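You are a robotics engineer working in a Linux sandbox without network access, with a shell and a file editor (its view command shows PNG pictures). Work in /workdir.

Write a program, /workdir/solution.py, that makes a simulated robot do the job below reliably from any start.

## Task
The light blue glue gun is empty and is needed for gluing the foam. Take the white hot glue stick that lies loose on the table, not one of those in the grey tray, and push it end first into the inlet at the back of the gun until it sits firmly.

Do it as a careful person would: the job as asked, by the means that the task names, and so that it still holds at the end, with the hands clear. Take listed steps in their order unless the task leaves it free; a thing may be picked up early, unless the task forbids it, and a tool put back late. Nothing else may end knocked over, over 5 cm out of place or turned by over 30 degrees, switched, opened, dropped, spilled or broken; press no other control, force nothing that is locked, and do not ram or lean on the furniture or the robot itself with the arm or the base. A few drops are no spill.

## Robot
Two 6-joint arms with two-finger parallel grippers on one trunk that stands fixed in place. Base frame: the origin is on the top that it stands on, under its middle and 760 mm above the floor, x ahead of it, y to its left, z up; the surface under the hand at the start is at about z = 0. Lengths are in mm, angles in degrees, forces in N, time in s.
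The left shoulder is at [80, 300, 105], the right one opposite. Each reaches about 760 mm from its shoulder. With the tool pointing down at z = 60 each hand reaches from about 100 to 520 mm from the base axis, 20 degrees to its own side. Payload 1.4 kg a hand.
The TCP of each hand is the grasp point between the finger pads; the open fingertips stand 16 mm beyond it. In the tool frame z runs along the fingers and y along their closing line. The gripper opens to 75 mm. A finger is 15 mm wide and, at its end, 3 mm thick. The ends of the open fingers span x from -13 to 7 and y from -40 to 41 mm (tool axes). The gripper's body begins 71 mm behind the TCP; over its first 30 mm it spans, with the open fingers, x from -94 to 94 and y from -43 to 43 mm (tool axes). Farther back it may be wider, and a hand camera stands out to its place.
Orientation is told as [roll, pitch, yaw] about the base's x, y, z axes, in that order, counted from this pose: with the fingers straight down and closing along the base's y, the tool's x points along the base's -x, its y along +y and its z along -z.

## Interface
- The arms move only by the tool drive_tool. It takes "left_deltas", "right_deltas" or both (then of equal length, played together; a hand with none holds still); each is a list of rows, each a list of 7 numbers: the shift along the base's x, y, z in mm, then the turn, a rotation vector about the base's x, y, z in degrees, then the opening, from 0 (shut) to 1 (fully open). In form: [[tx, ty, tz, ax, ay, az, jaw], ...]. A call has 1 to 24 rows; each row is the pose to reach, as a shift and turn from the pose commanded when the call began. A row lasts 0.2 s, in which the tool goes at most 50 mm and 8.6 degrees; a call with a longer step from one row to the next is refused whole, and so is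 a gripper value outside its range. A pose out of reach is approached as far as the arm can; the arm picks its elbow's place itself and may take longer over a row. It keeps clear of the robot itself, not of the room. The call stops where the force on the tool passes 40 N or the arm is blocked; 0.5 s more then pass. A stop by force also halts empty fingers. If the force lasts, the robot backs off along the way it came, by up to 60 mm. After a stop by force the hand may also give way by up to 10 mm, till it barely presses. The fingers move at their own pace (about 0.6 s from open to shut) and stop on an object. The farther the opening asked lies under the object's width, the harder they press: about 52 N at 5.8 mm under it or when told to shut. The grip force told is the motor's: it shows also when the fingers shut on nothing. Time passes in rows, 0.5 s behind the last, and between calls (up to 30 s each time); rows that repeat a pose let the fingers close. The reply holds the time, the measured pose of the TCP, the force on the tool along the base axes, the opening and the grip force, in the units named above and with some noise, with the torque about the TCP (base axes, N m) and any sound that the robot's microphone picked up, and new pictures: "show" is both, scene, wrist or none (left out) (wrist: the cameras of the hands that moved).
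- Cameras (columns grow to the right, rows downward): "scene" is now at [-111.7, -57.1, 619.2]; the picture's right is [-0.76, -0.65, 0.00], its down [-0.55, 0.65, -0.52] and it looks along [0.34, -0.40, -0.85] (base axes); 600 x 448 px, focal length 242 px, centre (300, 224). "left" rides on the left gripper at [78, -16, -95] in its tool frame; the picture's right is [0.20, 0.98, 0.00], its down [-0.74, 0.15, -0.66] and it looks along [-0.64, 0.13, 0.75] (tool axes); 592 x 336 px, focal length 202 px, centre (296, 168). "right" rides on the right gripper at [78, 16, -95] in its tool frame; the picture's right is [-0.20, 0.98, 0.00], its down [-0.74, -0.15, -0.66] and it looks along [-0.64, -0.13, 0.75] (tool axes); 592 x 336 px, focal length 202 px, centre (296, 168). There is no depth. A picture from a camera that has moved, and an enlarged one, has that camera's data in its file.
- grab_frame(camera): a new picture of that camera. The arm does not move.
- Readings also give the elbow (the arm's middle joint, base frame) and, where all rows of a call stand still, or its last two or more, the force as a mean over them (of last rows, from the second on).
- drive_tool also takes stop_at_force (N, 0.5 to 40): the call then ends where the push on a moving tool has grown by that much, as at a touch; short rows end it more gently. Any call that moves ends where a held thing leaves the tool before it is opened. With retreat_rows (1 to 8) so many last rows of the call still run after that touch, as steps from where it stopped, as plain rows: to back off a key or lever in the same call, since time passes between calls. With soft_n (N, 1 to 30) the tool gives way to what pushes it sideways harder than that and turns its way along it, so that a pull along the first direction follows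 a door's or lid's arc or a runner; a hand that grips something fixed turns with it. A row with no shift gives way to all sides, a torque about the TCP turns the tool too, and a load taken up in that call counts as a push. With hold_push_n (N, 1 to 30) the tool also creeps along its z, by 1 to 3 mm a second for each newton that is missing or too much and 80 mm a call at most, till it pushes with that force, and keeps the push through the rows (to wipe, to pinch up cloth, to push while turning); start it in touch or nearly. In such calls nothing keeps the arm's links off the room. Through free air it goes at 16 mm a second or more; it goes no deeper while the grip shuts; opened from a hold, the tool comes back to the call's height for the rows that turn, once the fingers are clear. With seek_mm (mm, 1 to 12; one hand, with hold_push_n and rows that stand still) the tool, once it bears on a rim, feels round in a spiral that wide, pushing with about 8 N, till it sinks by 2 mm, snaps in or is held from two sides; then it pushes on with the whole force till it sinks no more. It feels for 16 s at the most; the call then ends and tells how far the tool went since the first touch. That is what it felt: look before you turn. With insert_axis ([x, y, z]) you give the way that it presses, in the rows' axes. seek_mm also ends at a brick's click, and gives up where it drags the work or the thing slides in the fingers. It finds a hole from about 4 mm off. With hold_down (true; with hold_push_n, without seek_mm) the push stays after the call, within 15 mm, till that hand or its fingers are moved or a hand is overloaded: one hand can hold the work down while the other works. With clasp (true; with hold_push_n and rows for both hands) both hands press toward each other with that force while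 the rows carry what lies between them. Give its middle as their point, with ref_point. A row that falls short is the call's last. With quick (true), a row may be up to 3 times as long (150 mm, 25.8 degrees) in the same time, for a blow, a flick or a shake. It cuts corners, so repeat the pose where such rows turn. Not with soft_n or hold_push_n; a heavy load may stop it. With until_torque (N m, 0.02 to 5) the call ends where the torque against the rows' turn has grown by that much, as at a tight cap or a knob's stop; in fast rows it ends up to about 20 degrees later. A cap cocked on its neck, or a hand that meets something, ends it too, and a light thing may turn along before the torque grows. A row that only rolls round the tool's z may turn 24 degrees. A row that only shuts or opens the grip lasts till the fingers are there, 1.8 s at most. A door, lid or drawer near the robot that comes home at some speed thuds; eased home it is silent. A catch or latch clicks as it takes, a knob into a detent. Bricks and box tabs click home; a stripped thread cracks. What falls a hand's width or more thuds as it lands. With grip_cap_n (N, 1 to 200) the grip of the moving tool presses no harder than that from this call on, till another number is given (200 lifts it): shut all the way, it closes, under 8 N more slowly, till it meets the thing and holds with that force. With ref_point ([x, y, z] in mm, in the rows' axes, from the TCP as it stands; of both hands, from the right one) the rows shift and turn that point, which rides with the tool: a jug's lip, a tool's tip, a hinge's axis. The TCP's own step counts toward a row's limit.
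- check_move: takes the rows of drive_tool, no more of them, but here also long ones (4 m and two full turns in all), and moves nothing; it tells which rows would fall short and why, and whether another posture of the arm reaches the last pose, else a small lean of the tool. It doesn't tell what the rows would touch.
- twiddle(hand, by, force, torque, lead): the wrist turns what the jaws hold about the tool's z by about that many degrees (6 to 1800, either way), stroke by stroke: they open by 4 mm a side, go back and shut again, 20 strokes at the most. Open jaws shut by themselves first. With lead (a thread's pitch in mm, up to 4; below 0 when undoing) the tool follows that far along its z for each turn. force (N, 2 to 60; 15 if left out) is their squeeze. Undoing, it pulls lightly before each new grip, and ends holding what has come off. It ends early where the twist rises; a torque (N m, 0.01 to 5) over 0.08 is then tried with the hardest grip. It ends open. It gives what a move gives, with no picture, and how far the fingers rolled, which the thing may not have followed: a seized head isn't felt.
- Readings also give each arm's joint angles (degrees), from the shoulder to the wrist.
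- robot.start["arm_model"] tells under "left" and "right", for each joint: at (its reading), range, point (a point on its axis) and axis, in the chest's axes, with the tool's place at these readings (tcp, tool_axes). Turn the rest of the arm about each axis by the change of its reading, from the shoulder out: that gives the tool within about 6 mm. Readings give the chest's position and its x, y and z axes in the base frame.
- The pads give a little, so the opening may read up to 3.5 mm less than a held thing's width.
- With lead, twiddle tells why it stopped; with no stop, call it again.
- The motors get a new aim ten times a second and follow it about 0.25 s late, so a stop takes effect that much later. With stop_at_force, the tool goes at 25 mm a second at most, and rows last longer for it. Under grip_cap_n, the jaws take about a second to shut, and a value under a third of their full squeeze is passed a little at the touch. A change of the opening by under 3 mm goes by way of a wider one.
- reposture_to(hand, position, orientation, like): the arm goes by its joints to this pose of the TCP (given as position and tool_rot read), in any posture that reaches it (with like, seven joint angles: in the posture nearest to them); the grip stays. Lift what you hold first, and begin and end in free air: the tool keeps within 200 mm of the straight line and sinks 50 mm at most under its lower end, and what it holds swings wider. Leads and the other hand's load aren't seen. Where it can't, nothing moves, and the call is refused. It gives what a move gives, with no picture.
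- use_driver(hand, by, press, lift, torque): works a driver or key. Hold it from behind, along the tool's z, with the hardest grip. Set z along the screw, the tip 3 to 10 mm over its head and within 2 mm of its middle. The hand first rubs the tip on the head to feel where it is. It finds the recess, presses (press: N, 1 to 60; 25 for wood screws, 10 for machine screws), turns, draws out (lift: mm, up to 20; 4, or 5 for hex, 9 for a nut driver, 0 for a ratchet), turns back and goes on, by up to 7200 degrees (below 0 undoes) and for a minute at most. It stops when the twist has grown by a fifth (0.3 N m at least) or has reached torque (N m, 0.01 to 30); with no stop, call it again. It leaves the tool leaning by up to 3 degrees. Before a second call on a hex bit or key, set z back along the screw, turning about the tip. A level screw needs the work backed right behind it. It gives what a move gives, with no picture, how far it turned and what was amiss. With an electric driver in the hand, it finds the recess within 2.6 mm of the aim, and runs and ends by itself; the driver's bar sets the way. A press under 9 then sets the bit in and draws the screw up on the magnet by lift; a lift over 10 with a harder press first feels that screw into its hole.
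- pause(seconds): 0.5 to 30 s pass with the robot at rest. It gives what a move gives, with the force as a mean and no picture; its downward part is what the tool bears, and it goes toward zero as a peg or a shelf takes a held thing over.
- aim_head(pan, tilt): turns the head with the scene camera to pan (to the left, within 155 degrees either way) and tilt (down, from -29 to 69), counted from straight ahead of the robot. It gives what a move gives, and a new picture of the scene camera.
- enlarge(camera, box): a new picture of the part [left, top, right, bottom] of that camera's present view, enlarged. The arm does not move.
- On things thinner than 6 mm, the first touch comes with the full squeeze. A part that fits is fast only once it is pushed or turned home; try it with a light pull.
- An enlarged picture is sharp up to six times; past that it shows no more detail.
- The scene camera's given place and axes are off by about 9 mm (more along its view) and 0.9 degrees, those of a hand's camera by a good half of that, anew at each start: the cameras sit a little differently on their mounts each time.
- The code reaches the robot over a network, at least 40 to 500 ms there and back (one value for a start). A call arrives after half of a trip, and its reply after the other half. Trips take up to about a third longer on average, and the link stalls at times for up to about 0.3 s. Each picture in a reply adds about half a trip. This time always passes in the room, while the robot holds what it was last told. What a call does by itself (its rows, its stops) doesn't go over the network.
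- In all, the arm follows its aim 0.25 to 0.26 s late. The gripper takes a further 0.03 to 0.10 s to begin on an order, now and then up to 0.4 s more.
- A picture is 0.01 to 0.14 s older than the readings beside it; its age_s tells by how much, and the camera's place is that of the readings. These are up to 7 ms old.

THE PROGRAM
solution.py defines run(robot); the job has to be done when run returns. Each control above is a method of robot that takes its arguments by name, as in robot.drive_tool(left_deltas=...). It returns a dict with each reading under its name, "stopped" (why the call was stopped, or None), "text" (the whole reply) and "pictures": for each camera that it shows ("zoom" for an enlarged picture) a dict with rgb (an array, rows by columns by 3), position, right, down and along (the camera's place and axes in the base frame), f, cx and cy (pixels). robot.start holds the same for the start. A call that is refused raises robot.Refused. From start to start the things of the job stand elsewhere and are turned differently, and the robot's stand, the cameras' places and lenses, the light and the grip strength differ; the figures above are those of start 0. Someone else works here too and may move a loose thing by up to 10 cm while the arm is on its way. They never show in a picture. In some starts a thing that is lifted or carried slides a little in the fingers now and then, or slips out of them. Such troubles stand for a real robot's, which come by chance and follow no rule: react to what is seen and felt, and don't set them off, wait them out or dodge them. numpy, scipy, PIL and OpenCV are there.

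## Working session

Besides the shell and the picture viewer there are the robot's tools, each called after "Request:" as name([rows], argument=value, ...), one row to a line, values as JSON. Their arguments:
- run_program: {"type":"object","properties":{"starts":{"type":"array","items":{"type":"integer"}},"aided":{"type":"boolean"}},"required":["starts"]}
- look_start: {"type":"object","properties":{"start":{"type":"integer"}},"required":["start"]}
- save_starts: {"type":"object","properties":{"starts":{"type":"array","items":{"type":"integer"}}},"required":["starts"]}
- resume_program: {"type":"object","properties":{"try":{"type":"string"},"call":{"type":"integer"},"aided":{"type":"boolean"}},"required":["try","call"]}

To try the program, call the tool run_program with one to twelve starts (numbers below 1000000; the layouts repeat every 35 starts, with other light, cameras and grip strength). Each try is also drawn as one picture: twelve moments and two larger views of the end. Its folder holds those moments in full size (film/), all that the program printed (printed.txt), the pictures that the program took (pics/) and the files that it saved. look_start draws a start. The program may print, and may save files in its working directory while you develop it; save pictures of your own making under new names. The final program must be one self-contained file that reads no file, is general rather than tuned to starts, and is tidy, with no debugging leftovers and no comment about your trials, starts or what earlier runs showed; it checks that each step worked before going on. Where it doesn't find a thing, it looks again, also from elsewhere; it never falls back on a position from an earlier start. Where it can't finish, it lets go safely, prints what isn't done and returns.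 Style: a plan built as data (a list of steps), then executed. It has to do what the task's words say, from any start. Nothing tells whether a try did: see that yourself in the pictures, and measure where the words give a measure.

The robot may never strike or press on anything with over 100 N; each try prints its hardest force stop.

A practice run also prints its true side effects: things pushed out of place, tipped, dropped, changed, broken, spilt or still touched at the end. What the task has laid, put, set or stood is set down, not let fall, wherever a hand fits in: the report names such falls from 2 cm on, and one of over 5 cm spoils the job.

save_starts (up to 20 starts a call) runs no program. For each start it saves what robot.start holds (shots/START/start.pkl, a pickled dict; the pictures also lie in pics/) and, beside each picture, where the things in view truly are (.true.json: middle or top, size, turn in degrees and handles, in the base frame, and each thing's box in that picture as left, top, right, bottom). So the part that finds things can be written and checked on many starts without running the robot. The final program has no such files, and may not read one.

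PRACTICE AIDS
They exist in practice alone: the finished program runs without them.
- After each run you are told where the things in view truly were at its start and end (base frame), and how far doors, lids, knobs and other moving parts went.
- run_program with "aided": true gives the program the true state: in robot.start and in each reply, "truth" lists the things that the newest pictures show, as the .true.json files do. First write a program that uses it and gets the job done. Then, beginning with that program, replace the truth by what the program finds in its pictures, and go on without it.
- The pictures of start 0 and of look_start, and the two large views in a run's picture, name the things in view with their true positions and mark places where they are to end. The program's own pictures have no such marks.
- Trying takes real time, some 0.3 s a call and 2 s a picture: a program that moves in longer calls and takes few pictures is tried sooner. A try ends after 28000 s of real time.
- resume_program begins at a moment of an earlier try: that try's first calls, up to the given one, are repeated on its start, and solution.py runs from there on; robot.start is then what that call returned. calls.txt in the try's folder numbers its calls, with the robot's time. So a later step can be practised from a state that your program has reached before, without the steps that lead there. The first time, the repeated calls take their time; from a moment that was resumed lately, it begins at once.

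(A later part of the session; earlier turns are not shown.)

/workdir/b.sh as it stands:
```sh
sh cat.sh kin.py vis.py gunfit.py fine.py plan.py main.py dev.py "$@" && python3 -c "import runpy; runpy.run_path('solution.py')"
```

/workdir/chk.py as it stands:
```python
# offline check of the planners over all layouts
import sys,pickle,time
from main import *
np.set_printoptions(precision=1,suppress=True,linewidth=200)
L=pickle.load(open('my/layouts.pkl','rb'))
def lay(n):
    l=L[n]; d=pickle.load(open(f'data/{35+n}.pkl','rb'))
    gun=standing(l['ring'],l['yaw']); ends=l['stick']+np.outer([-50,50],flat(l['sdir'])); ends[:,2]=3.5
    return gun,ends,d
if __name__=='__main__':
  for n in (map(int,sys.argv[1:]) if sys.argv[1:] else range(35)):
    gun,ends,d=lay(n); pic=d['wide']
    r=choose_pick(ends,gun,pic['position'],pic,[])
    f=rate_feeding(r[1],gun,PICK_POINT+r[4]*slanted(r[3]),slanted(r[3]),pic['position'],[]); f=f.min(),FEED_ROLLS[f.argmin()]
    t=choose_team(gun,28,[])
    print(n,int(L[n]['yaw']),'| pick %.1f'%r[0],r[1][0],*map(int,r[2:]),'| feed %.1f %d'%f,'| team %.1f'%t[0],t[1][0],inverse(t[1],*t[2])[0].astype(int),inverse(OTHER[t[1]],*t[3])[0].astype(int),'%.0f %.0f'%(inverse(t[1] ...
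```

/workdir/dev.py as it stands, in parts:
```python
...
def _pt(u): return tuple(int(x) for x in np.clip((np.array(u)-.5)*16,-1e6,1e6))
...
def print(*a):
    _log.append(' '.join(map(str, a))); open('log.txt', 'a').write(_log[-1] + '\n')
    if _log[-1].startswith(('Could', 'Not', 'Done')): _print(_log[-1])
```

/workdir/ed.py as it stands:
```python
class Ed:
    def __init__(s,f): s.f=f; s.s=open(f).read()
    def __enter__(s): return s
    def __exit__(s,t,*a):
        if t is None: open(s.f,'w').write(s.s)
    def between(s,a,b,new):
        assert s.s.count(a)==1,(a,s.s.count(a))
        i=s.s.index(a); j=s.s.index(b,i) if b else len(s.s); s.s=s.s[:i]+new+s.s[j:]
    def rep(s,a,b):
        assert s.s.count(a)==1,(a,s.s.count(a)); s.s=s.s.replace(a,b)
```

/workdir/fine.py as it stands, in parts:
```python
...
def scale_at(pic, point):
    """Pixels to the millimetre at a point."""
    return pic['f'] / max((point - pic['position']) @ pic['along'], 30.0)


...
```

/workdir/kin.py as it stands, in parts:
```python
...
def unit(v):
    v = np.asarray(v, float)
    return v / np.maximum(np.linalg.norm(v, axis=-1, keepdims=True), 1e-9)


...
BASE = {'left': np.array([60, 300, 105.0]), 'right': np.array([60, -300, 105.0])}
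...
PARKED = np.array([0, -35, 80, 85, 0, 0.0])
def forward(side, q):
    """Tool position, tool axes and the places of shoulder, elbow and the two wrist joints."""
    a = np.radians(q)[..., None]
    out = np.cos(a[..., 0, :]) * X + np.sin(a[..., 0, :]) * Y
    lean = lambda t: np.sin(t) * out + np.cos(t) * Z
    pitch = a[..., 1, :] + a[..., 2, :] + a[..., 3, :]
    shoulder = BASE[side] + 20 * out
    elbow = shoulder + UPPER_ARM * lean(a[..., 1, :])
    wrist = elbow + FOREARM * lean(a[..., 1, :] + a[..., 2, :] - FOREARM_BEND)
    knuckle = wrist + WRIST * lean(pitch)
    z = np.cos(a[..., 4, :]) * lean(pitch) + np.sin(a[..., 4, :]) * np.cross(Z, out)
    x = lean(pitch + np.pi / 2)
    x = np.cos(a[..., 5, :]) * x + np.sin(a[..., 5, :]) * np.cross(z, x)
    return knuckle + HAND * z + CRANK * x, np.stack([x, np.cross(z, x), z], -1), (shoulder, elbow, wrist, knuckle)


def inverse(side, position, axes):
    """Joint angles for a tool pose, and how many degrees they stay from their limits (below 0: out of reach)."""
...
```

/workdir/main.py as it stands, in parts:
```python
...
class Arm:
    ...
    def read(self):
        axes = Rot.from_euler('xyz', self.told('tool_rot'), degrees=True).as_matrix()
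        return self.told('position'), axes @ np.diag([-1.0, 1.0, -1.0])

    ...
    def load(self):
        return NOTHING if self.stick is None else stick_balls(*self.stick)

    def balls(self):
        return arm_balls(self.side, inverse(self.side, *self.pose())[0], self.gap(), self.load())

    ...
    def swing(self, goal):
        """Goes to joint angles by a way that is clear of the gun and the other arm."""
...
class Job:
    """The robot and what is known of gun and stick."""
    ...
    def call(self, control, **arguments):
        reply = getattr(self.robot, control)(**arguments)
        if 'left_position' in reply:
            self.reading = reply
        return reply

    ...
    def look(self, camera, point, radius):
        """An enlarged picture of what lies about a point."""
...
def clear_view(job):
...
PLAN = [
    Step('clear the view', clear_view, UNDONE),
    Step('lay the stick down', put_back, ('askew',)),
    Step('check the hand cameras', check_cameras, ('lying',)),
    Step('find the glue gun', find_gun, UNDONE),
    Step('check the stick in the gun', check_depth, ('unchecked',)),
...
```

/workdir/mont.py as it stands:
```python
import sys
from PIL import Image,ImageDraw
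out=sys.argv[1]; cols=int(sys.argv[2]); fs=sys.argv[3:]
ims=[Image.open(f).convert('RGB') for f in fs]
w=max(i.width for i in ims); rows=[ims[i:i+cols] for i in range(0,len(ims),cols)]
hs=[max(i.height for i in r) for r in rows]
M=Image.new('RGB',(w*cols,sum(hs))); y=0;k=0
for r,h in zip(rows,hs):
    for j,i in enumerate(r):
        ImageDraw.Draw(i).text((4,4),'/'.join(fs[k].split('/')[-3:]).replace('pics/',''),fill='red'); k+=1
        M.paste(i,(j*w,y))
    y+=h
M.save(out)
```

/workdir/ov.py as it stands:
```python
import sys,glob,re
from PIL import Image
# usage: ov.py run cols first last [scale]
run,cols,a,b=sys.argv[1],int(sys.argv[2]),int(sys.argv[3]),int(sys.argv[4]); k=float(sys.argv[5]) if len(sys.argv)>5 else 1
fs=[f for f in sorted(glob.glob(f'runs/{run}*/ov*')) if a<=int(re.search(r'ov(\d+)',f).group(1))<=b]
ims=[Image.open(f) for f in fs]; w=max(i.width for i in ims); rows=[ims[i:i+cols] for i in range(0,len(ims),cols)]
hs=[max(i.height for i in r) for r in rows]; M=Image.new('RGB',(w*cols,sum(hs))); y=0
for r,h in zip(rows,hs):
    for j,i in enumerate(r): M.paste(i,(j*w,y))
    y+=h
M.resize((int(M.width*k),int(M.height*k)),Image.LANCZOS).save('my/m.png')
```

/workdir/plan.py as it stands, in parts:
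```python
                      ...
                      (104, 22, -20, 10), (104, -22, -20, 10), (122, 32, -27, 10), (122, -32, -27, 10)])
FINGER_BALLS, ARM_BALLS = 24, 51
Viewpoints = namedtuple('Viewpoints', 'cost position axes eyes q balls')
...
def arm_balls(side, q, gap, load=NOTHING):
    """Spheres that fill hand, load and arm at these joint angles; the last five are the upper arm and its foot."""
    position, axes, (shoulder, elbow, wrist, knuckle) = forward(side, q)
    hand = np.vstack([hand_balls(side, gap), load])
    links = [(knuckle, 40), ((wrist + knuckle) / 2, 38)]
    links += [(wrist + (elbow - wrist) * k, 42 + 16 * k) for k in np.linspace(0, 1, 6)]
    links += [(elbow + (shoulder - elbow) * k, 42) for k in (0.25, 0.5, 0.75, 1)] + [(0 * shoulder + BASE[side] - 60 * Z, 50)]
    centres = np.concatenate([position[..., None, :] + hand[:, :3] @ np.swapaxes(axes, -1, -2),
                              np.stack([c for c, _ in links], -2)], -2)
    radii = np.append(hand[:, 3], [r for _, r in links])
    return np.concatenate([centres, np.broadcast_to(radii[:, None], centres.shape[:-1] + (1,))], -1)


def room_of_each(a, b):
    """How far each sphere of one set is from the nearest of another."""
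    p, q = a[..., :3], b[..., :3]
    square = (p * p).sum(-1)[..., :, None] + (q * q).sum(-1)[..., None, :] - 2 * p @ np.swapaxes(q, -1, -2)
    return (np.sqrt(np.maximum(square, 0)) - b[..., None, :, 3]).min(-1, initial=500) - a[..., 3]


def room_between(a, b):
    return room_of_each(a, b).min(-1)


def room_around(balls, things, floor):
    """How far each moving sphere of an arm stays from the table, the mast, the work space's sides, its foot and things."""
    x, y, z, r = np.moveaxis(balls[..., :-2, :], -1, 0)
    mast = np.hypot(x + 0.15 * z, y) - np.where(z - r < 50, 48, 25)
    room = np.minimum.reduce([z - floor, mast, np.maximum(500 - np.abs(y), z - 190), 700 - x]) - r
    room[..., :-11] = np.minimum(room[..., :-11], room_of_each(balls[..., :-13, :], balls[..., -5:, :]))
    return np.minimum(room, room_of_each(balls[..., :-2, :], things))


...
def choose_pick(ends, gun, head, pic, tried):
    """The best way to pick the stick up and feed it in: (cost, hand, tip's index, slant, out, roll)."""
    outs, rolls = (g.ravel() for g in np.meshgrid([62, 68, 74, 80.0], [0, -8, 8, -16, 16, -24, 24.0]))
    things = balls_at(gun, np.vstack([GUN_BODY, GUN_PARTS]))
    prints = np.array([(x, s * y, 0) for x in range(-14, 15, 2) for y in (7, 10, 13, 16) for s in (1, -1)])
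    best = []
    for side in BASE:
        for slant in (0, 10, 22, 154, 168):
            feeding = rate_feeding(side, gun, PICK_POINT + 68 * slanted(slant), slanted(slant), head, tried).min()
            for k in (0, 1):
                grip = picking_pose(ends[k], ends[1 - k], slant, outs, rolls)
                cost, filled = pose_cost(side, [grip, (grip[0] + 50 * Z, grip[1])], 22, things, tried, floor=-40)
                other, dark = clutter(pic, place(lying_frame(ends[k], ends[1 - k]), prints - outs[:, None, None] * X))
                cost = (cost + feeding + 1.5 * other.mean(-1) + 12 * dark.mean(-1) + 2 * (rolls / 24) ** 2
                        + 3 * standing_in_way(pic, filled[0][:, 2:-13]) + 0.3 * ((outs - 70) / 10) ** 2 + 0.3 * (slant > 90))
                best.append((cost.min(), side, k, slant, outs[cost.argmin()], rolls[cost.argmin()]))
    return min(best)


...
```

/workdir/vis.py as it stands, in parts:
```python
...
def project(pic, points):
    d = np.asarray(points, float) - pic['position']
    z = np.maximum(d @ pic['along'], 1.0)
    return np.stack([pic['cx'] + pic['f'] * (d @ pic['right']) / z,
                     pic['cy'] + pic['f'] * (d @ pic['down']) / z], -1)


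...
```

```bash
cd /workdir && grep -v "^    tip\|^    down\|^    push" runs/027_start43/log.txt | cut -c1-150 | sed -n '/== take hold/,/== find the glue/p' | head -40; python3 ov.py 027_start43 3 41 46 0.8
```

```text
== take hold of gun and stick (call 96, t 143.5, real 174) stick [296, -117, 104] gun [286, -149, 55, -113, 4] in-gun [29.3 -3.3 -2.6] D 29.7
    team 0.5 right [  1. -24. 146.  34.  47. -60.] [-72.  19. 138. -67.  52. -54.]
    way right [ -0. -35.  80.  85.   0.  -0.] [ 15. -37. 134.  43.  20.   1.] 21
    #41 gun share 0.82 shift [-7.9 10.5 -4.4] turn [-3.4 -3.8 -0. ]
    bias right [ 11.  -13.3   3. ] [3.4 3.8 0. ]
    way right [ 15. -37. 134.  43.  20.   1.] [ -8. -34. 142.  54.  47. -73.] 13
    #42 gun share 0.59 shift [2.2 1.5 6.4] turn [ 0.8 -0.3 -0.5]
    bias right [  9.7 -15.1  -1.8] [2.6 4.1 0.5]
    grip right 0 26.7 at [ 277.4 -202.2   58.1]
    way left [ -0. -35.  79.  85.  -0.  -0.] [ -80.  -12.  163.  -53.   36. -101.] 50
    #43 gun share 0.65 shift [-28.2   4.   44.4] turn [-6.  -5.7 -1.2]
    bias left [ 29.6  -9.1 -27.3] [6.  5.7 1.2]
    way left [ -80.  -13.  163.  -53.   35. -101.] [-84.  17. 149. -87.  62. -44.] 15
    ! 111 ['left hand out of reach, approached as far as the arm can: row 1 (row 1: joint 4 at its end (1 is at the should']
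    ! 113 ['left hand out of reach, approached as far as the arm can: row 1 (row 1: joint 4 at its end (1 is at the should']
    grip left 0 5.1 at [ 309.2 -103.6  125.5]
== push the stick home (call 117, t 184.6, real 232) stick [292, -115, 107] gun [284, -146, 56, -113, 6] in-gun [29.  -4.7  0.8] D 29.7
== let go of both (call 136, t 218.0, real 298) stick [286, -125, 100] gun [281, -146, 56, -113, 5] in-gun [41.5 -3.6  1.2] D 41.7
    grip left 26.8 27.0 at [ 306.2 -112.3  116.8]
    ! 138 ['left hand out of reach, approached as far as the arm can: row 3 (row 3: joint 4 at its end (1 is at the should']
    grip right 48.7 48.7 at [ 275.6 -202.2   58. ]
    way left [-80.  20. 144. -88.  58. -46.] [  0. -35.  80.  85.   0.   0.] 55
    way right [ -8. -33. 141.  54.  47. -72.] [  0. -35.  80.  85.   0.   0.] 25
== check that it sits firmly (call 142, t 235.1, real 317) stick [315, -151, 99] gun [302, -169, 55, -134, 4] in-gun [41.5 -3.2  0. ] D 41.8
    #44 gun share 0.18 shift [ 19.7 -13.3   4.8] turn [ 6.  -1.6 -5.5]
    way left [  0. -35.  79.  85.  -0.  -0.] [-64.  32.  53.  65.   5. -32.] 33
    #45 gun share 0.25 shift [  0.5 -27.9  33.7] turn [ 0.5 -1.6 -4.5]
    way left [-64.  32.  53.  65.   5. -32.] [  0. -35.  80.  85.   0.   0.] 33
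    way right [  1. -36.  80.  85.  -0.   0.] [-12.  16. 109.  77.  44.  92.] 24
    #46 gun share 0.24 shift [ 6.  -9.   3.7] turn [-3.7  0.3 -6.3]
    way right [-12.  16. 110.  77.  44.  92.] [  0. -35.  80.  85.   0.   0.] 24
    way left [ -0. -35.  80.  84.  -0.  -1.] [-81.   4.  78.  61.  22. -61.] 32
    #47 gun share 0.43 shift [ -7.7 -41.6  44.2] turn [ 1.  -2.9 -6.2]
    way left [-81.   4.  78.  61.  22. -61.] [  0. -35.  80.  85.   0.   0.] 32
    way right [ -1. -35.  80.  85.   1.   0.] [ 66. -39. 112.  71. -13.  35.] 26
    #48 gun share 0.57 shift [ 23.9 -14.2  -5. ] turn [ -0.8   0.9 -13.5]
    bias right [-26.1 -29.5   2.3] [ 0.8 -0.9 13.5]
    way right [ 66. -39. 112.  71. -13.  34.] [  0. -35.  80.  85.   0.   0.] 26
    #49 sides 0.84 off [2.7 4. ] w 8.3 len 38
    end 0.43 12.6
```

View /workdir/my/m.png

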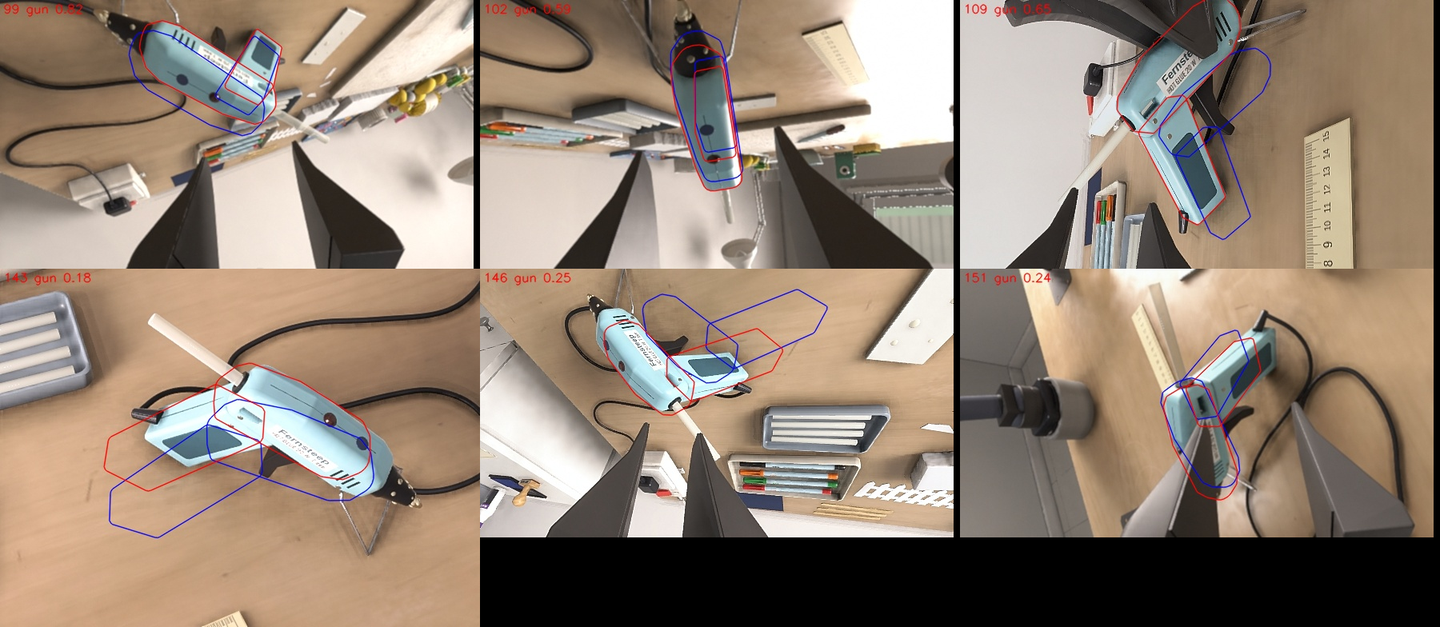

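```bash
cd /workdir
cat > x2.py <<'E'
def run(robot):
    job = Job(robot); clear_view(job); out = []; rng = np.random.default_rng(1)
    L, R = job.arms['left'], job.arms['right']
    for qr, ql in [(PARKED, [-70, 10, 70, 60, 0, 0]), (PARKED, [-85, 20, 80, 40, 10, 20]), ([-35, -35, 80, 85, 0, 0], [-85, 20, 80, 40, 10, 20]), ([30, -10, 85, 70, 0, 0], [-35, -10, 80, 70, 0, 0])]:
        try:
            L.swing(PARKED); R.swing(np.array(qr, float)); L.swing(np.array(ql, float))
        except Setback as e:
            print(e); continue
        for k in range(45):
            p, a = L.read(); target = R.balls()[rng.integers(20, ARM_BALLS), :3] + rng.normal(size=3) * 60
            d, w = (target - p) / 24, rng.normal(size=3) * 0.8
            rows = [[*map(float, d * i), *map(float, w * i), 1.0] for i in range(1, 25)]
            try: r = robot.check_move(left_deltas=rows)
            except robot.Refused as e: continue
            out.append((L.read(), R.read(), rows, r['text']))
    pickle.dump(out, open('cm.pkl', 'wb'))
E
sh b.sh x2.py
```

```text
(no output)
```

Request:
run_program(starts=[37])

```text
start 37: the program ran to its end; ended at 94 s after 191 calls; force stops 0; side effects: none; picture: runs/028_start37/film.png
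truly, at the start (base frame, mm): hot glue stick middle [439.0, -281.0, 4.0], turned -95.0 degrees; glue gun inlet top [268.0, -179.0, 71.0], turned 75.0 degrees; glue gun plug middle [508.0, -320.0, 45.0], turned -90.0 degrees; glue gun cord middle [327.0, -259.0, 7.0]; bamboo board middle [311.0, 334.0, 8.0], turned -97.0 degrees; long foam slab middle [515.0, 320.0, 11.0], turned -96.0 degrees; foam crumb middle [458.0, 202.0, 3.0], turned -75.0 degrees; felt pen middle [251.0, 287.0, 21.0], turned -37.0 degrees; glue gun middle [280.0, -165.0, 55.0], turned -126.0 degrees; card fence middle [250.0, 350.0, 16.0], turned -126.0 degrees; socket switch middle [587.0, -320.0, 38.0], turned to -11.0 degrees (shut -11.0, open 11.0); foam crumb middle [495.0, 448.0, 3.0], turned -25.0 degrees; small foam block middle [488.0, 135.0, 11.0], turned -81.0 degrees; pen cap middle [490.0, -117.0, 10.0], turned 179.0 degrees; pen cap middle [204.0, 224.0, 22.0], turned -37.0 degrees; card offcut middle [388.0, 95.0, 0.0], turned -70.0 degrees
truly, at the end (base frame, mm): hot glue stick middle [439.0, -281.0, 4.0], turned -95.0 degrees; glue gun inlet top [268.0, -179.0, 71.0], turned 75.0 degrees; glue gun middle [280.0, -165.0, 55.0], turned -126.0 degrees; glue gun cord middle [327.0, -259.0, 7.0]; hot glue stick middle [380.0, -35.0, 7.0], turned -5.0 degrees; hot glue stick middle [396.0, -37.0, 7.0], turned -4.0 degrees; hot glue stick middle [412.0, -35.0, 7.0], turned -3.0 degrees; glue stick tray middle [405.0, -35.0, 8.0], turned -94.0 degrees; card offcut middle [360.0, 86.0, 0.0], turned 0.0 degrees; hot glue stick middle [428.0, -37.0, 7.0], turned -5.0 degrees; card offcut middle [388.0, 95.0, 0.0], turned -70.0 degrees; pen cap middle [490.0, -117.0, 10.0],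 turned 179.0 degrees; pen cap middle [204.0, 224.0, 22.0], turned -37.0 degrees; drip tile middle [280.0, 25.0, 3.0], turned -107.0 degrees; card offcut middle [416.0, 86.0, 0.0], turned 70.0 degrees; felt pen middle [251.0, 287.0, 21.0], turned -37.0 degrees
truly, parts that move: socket switch turns from -11 (shut) to 11 (open) degrees: -11 at the start, -11 to -11 on the way, -11 at the end
```

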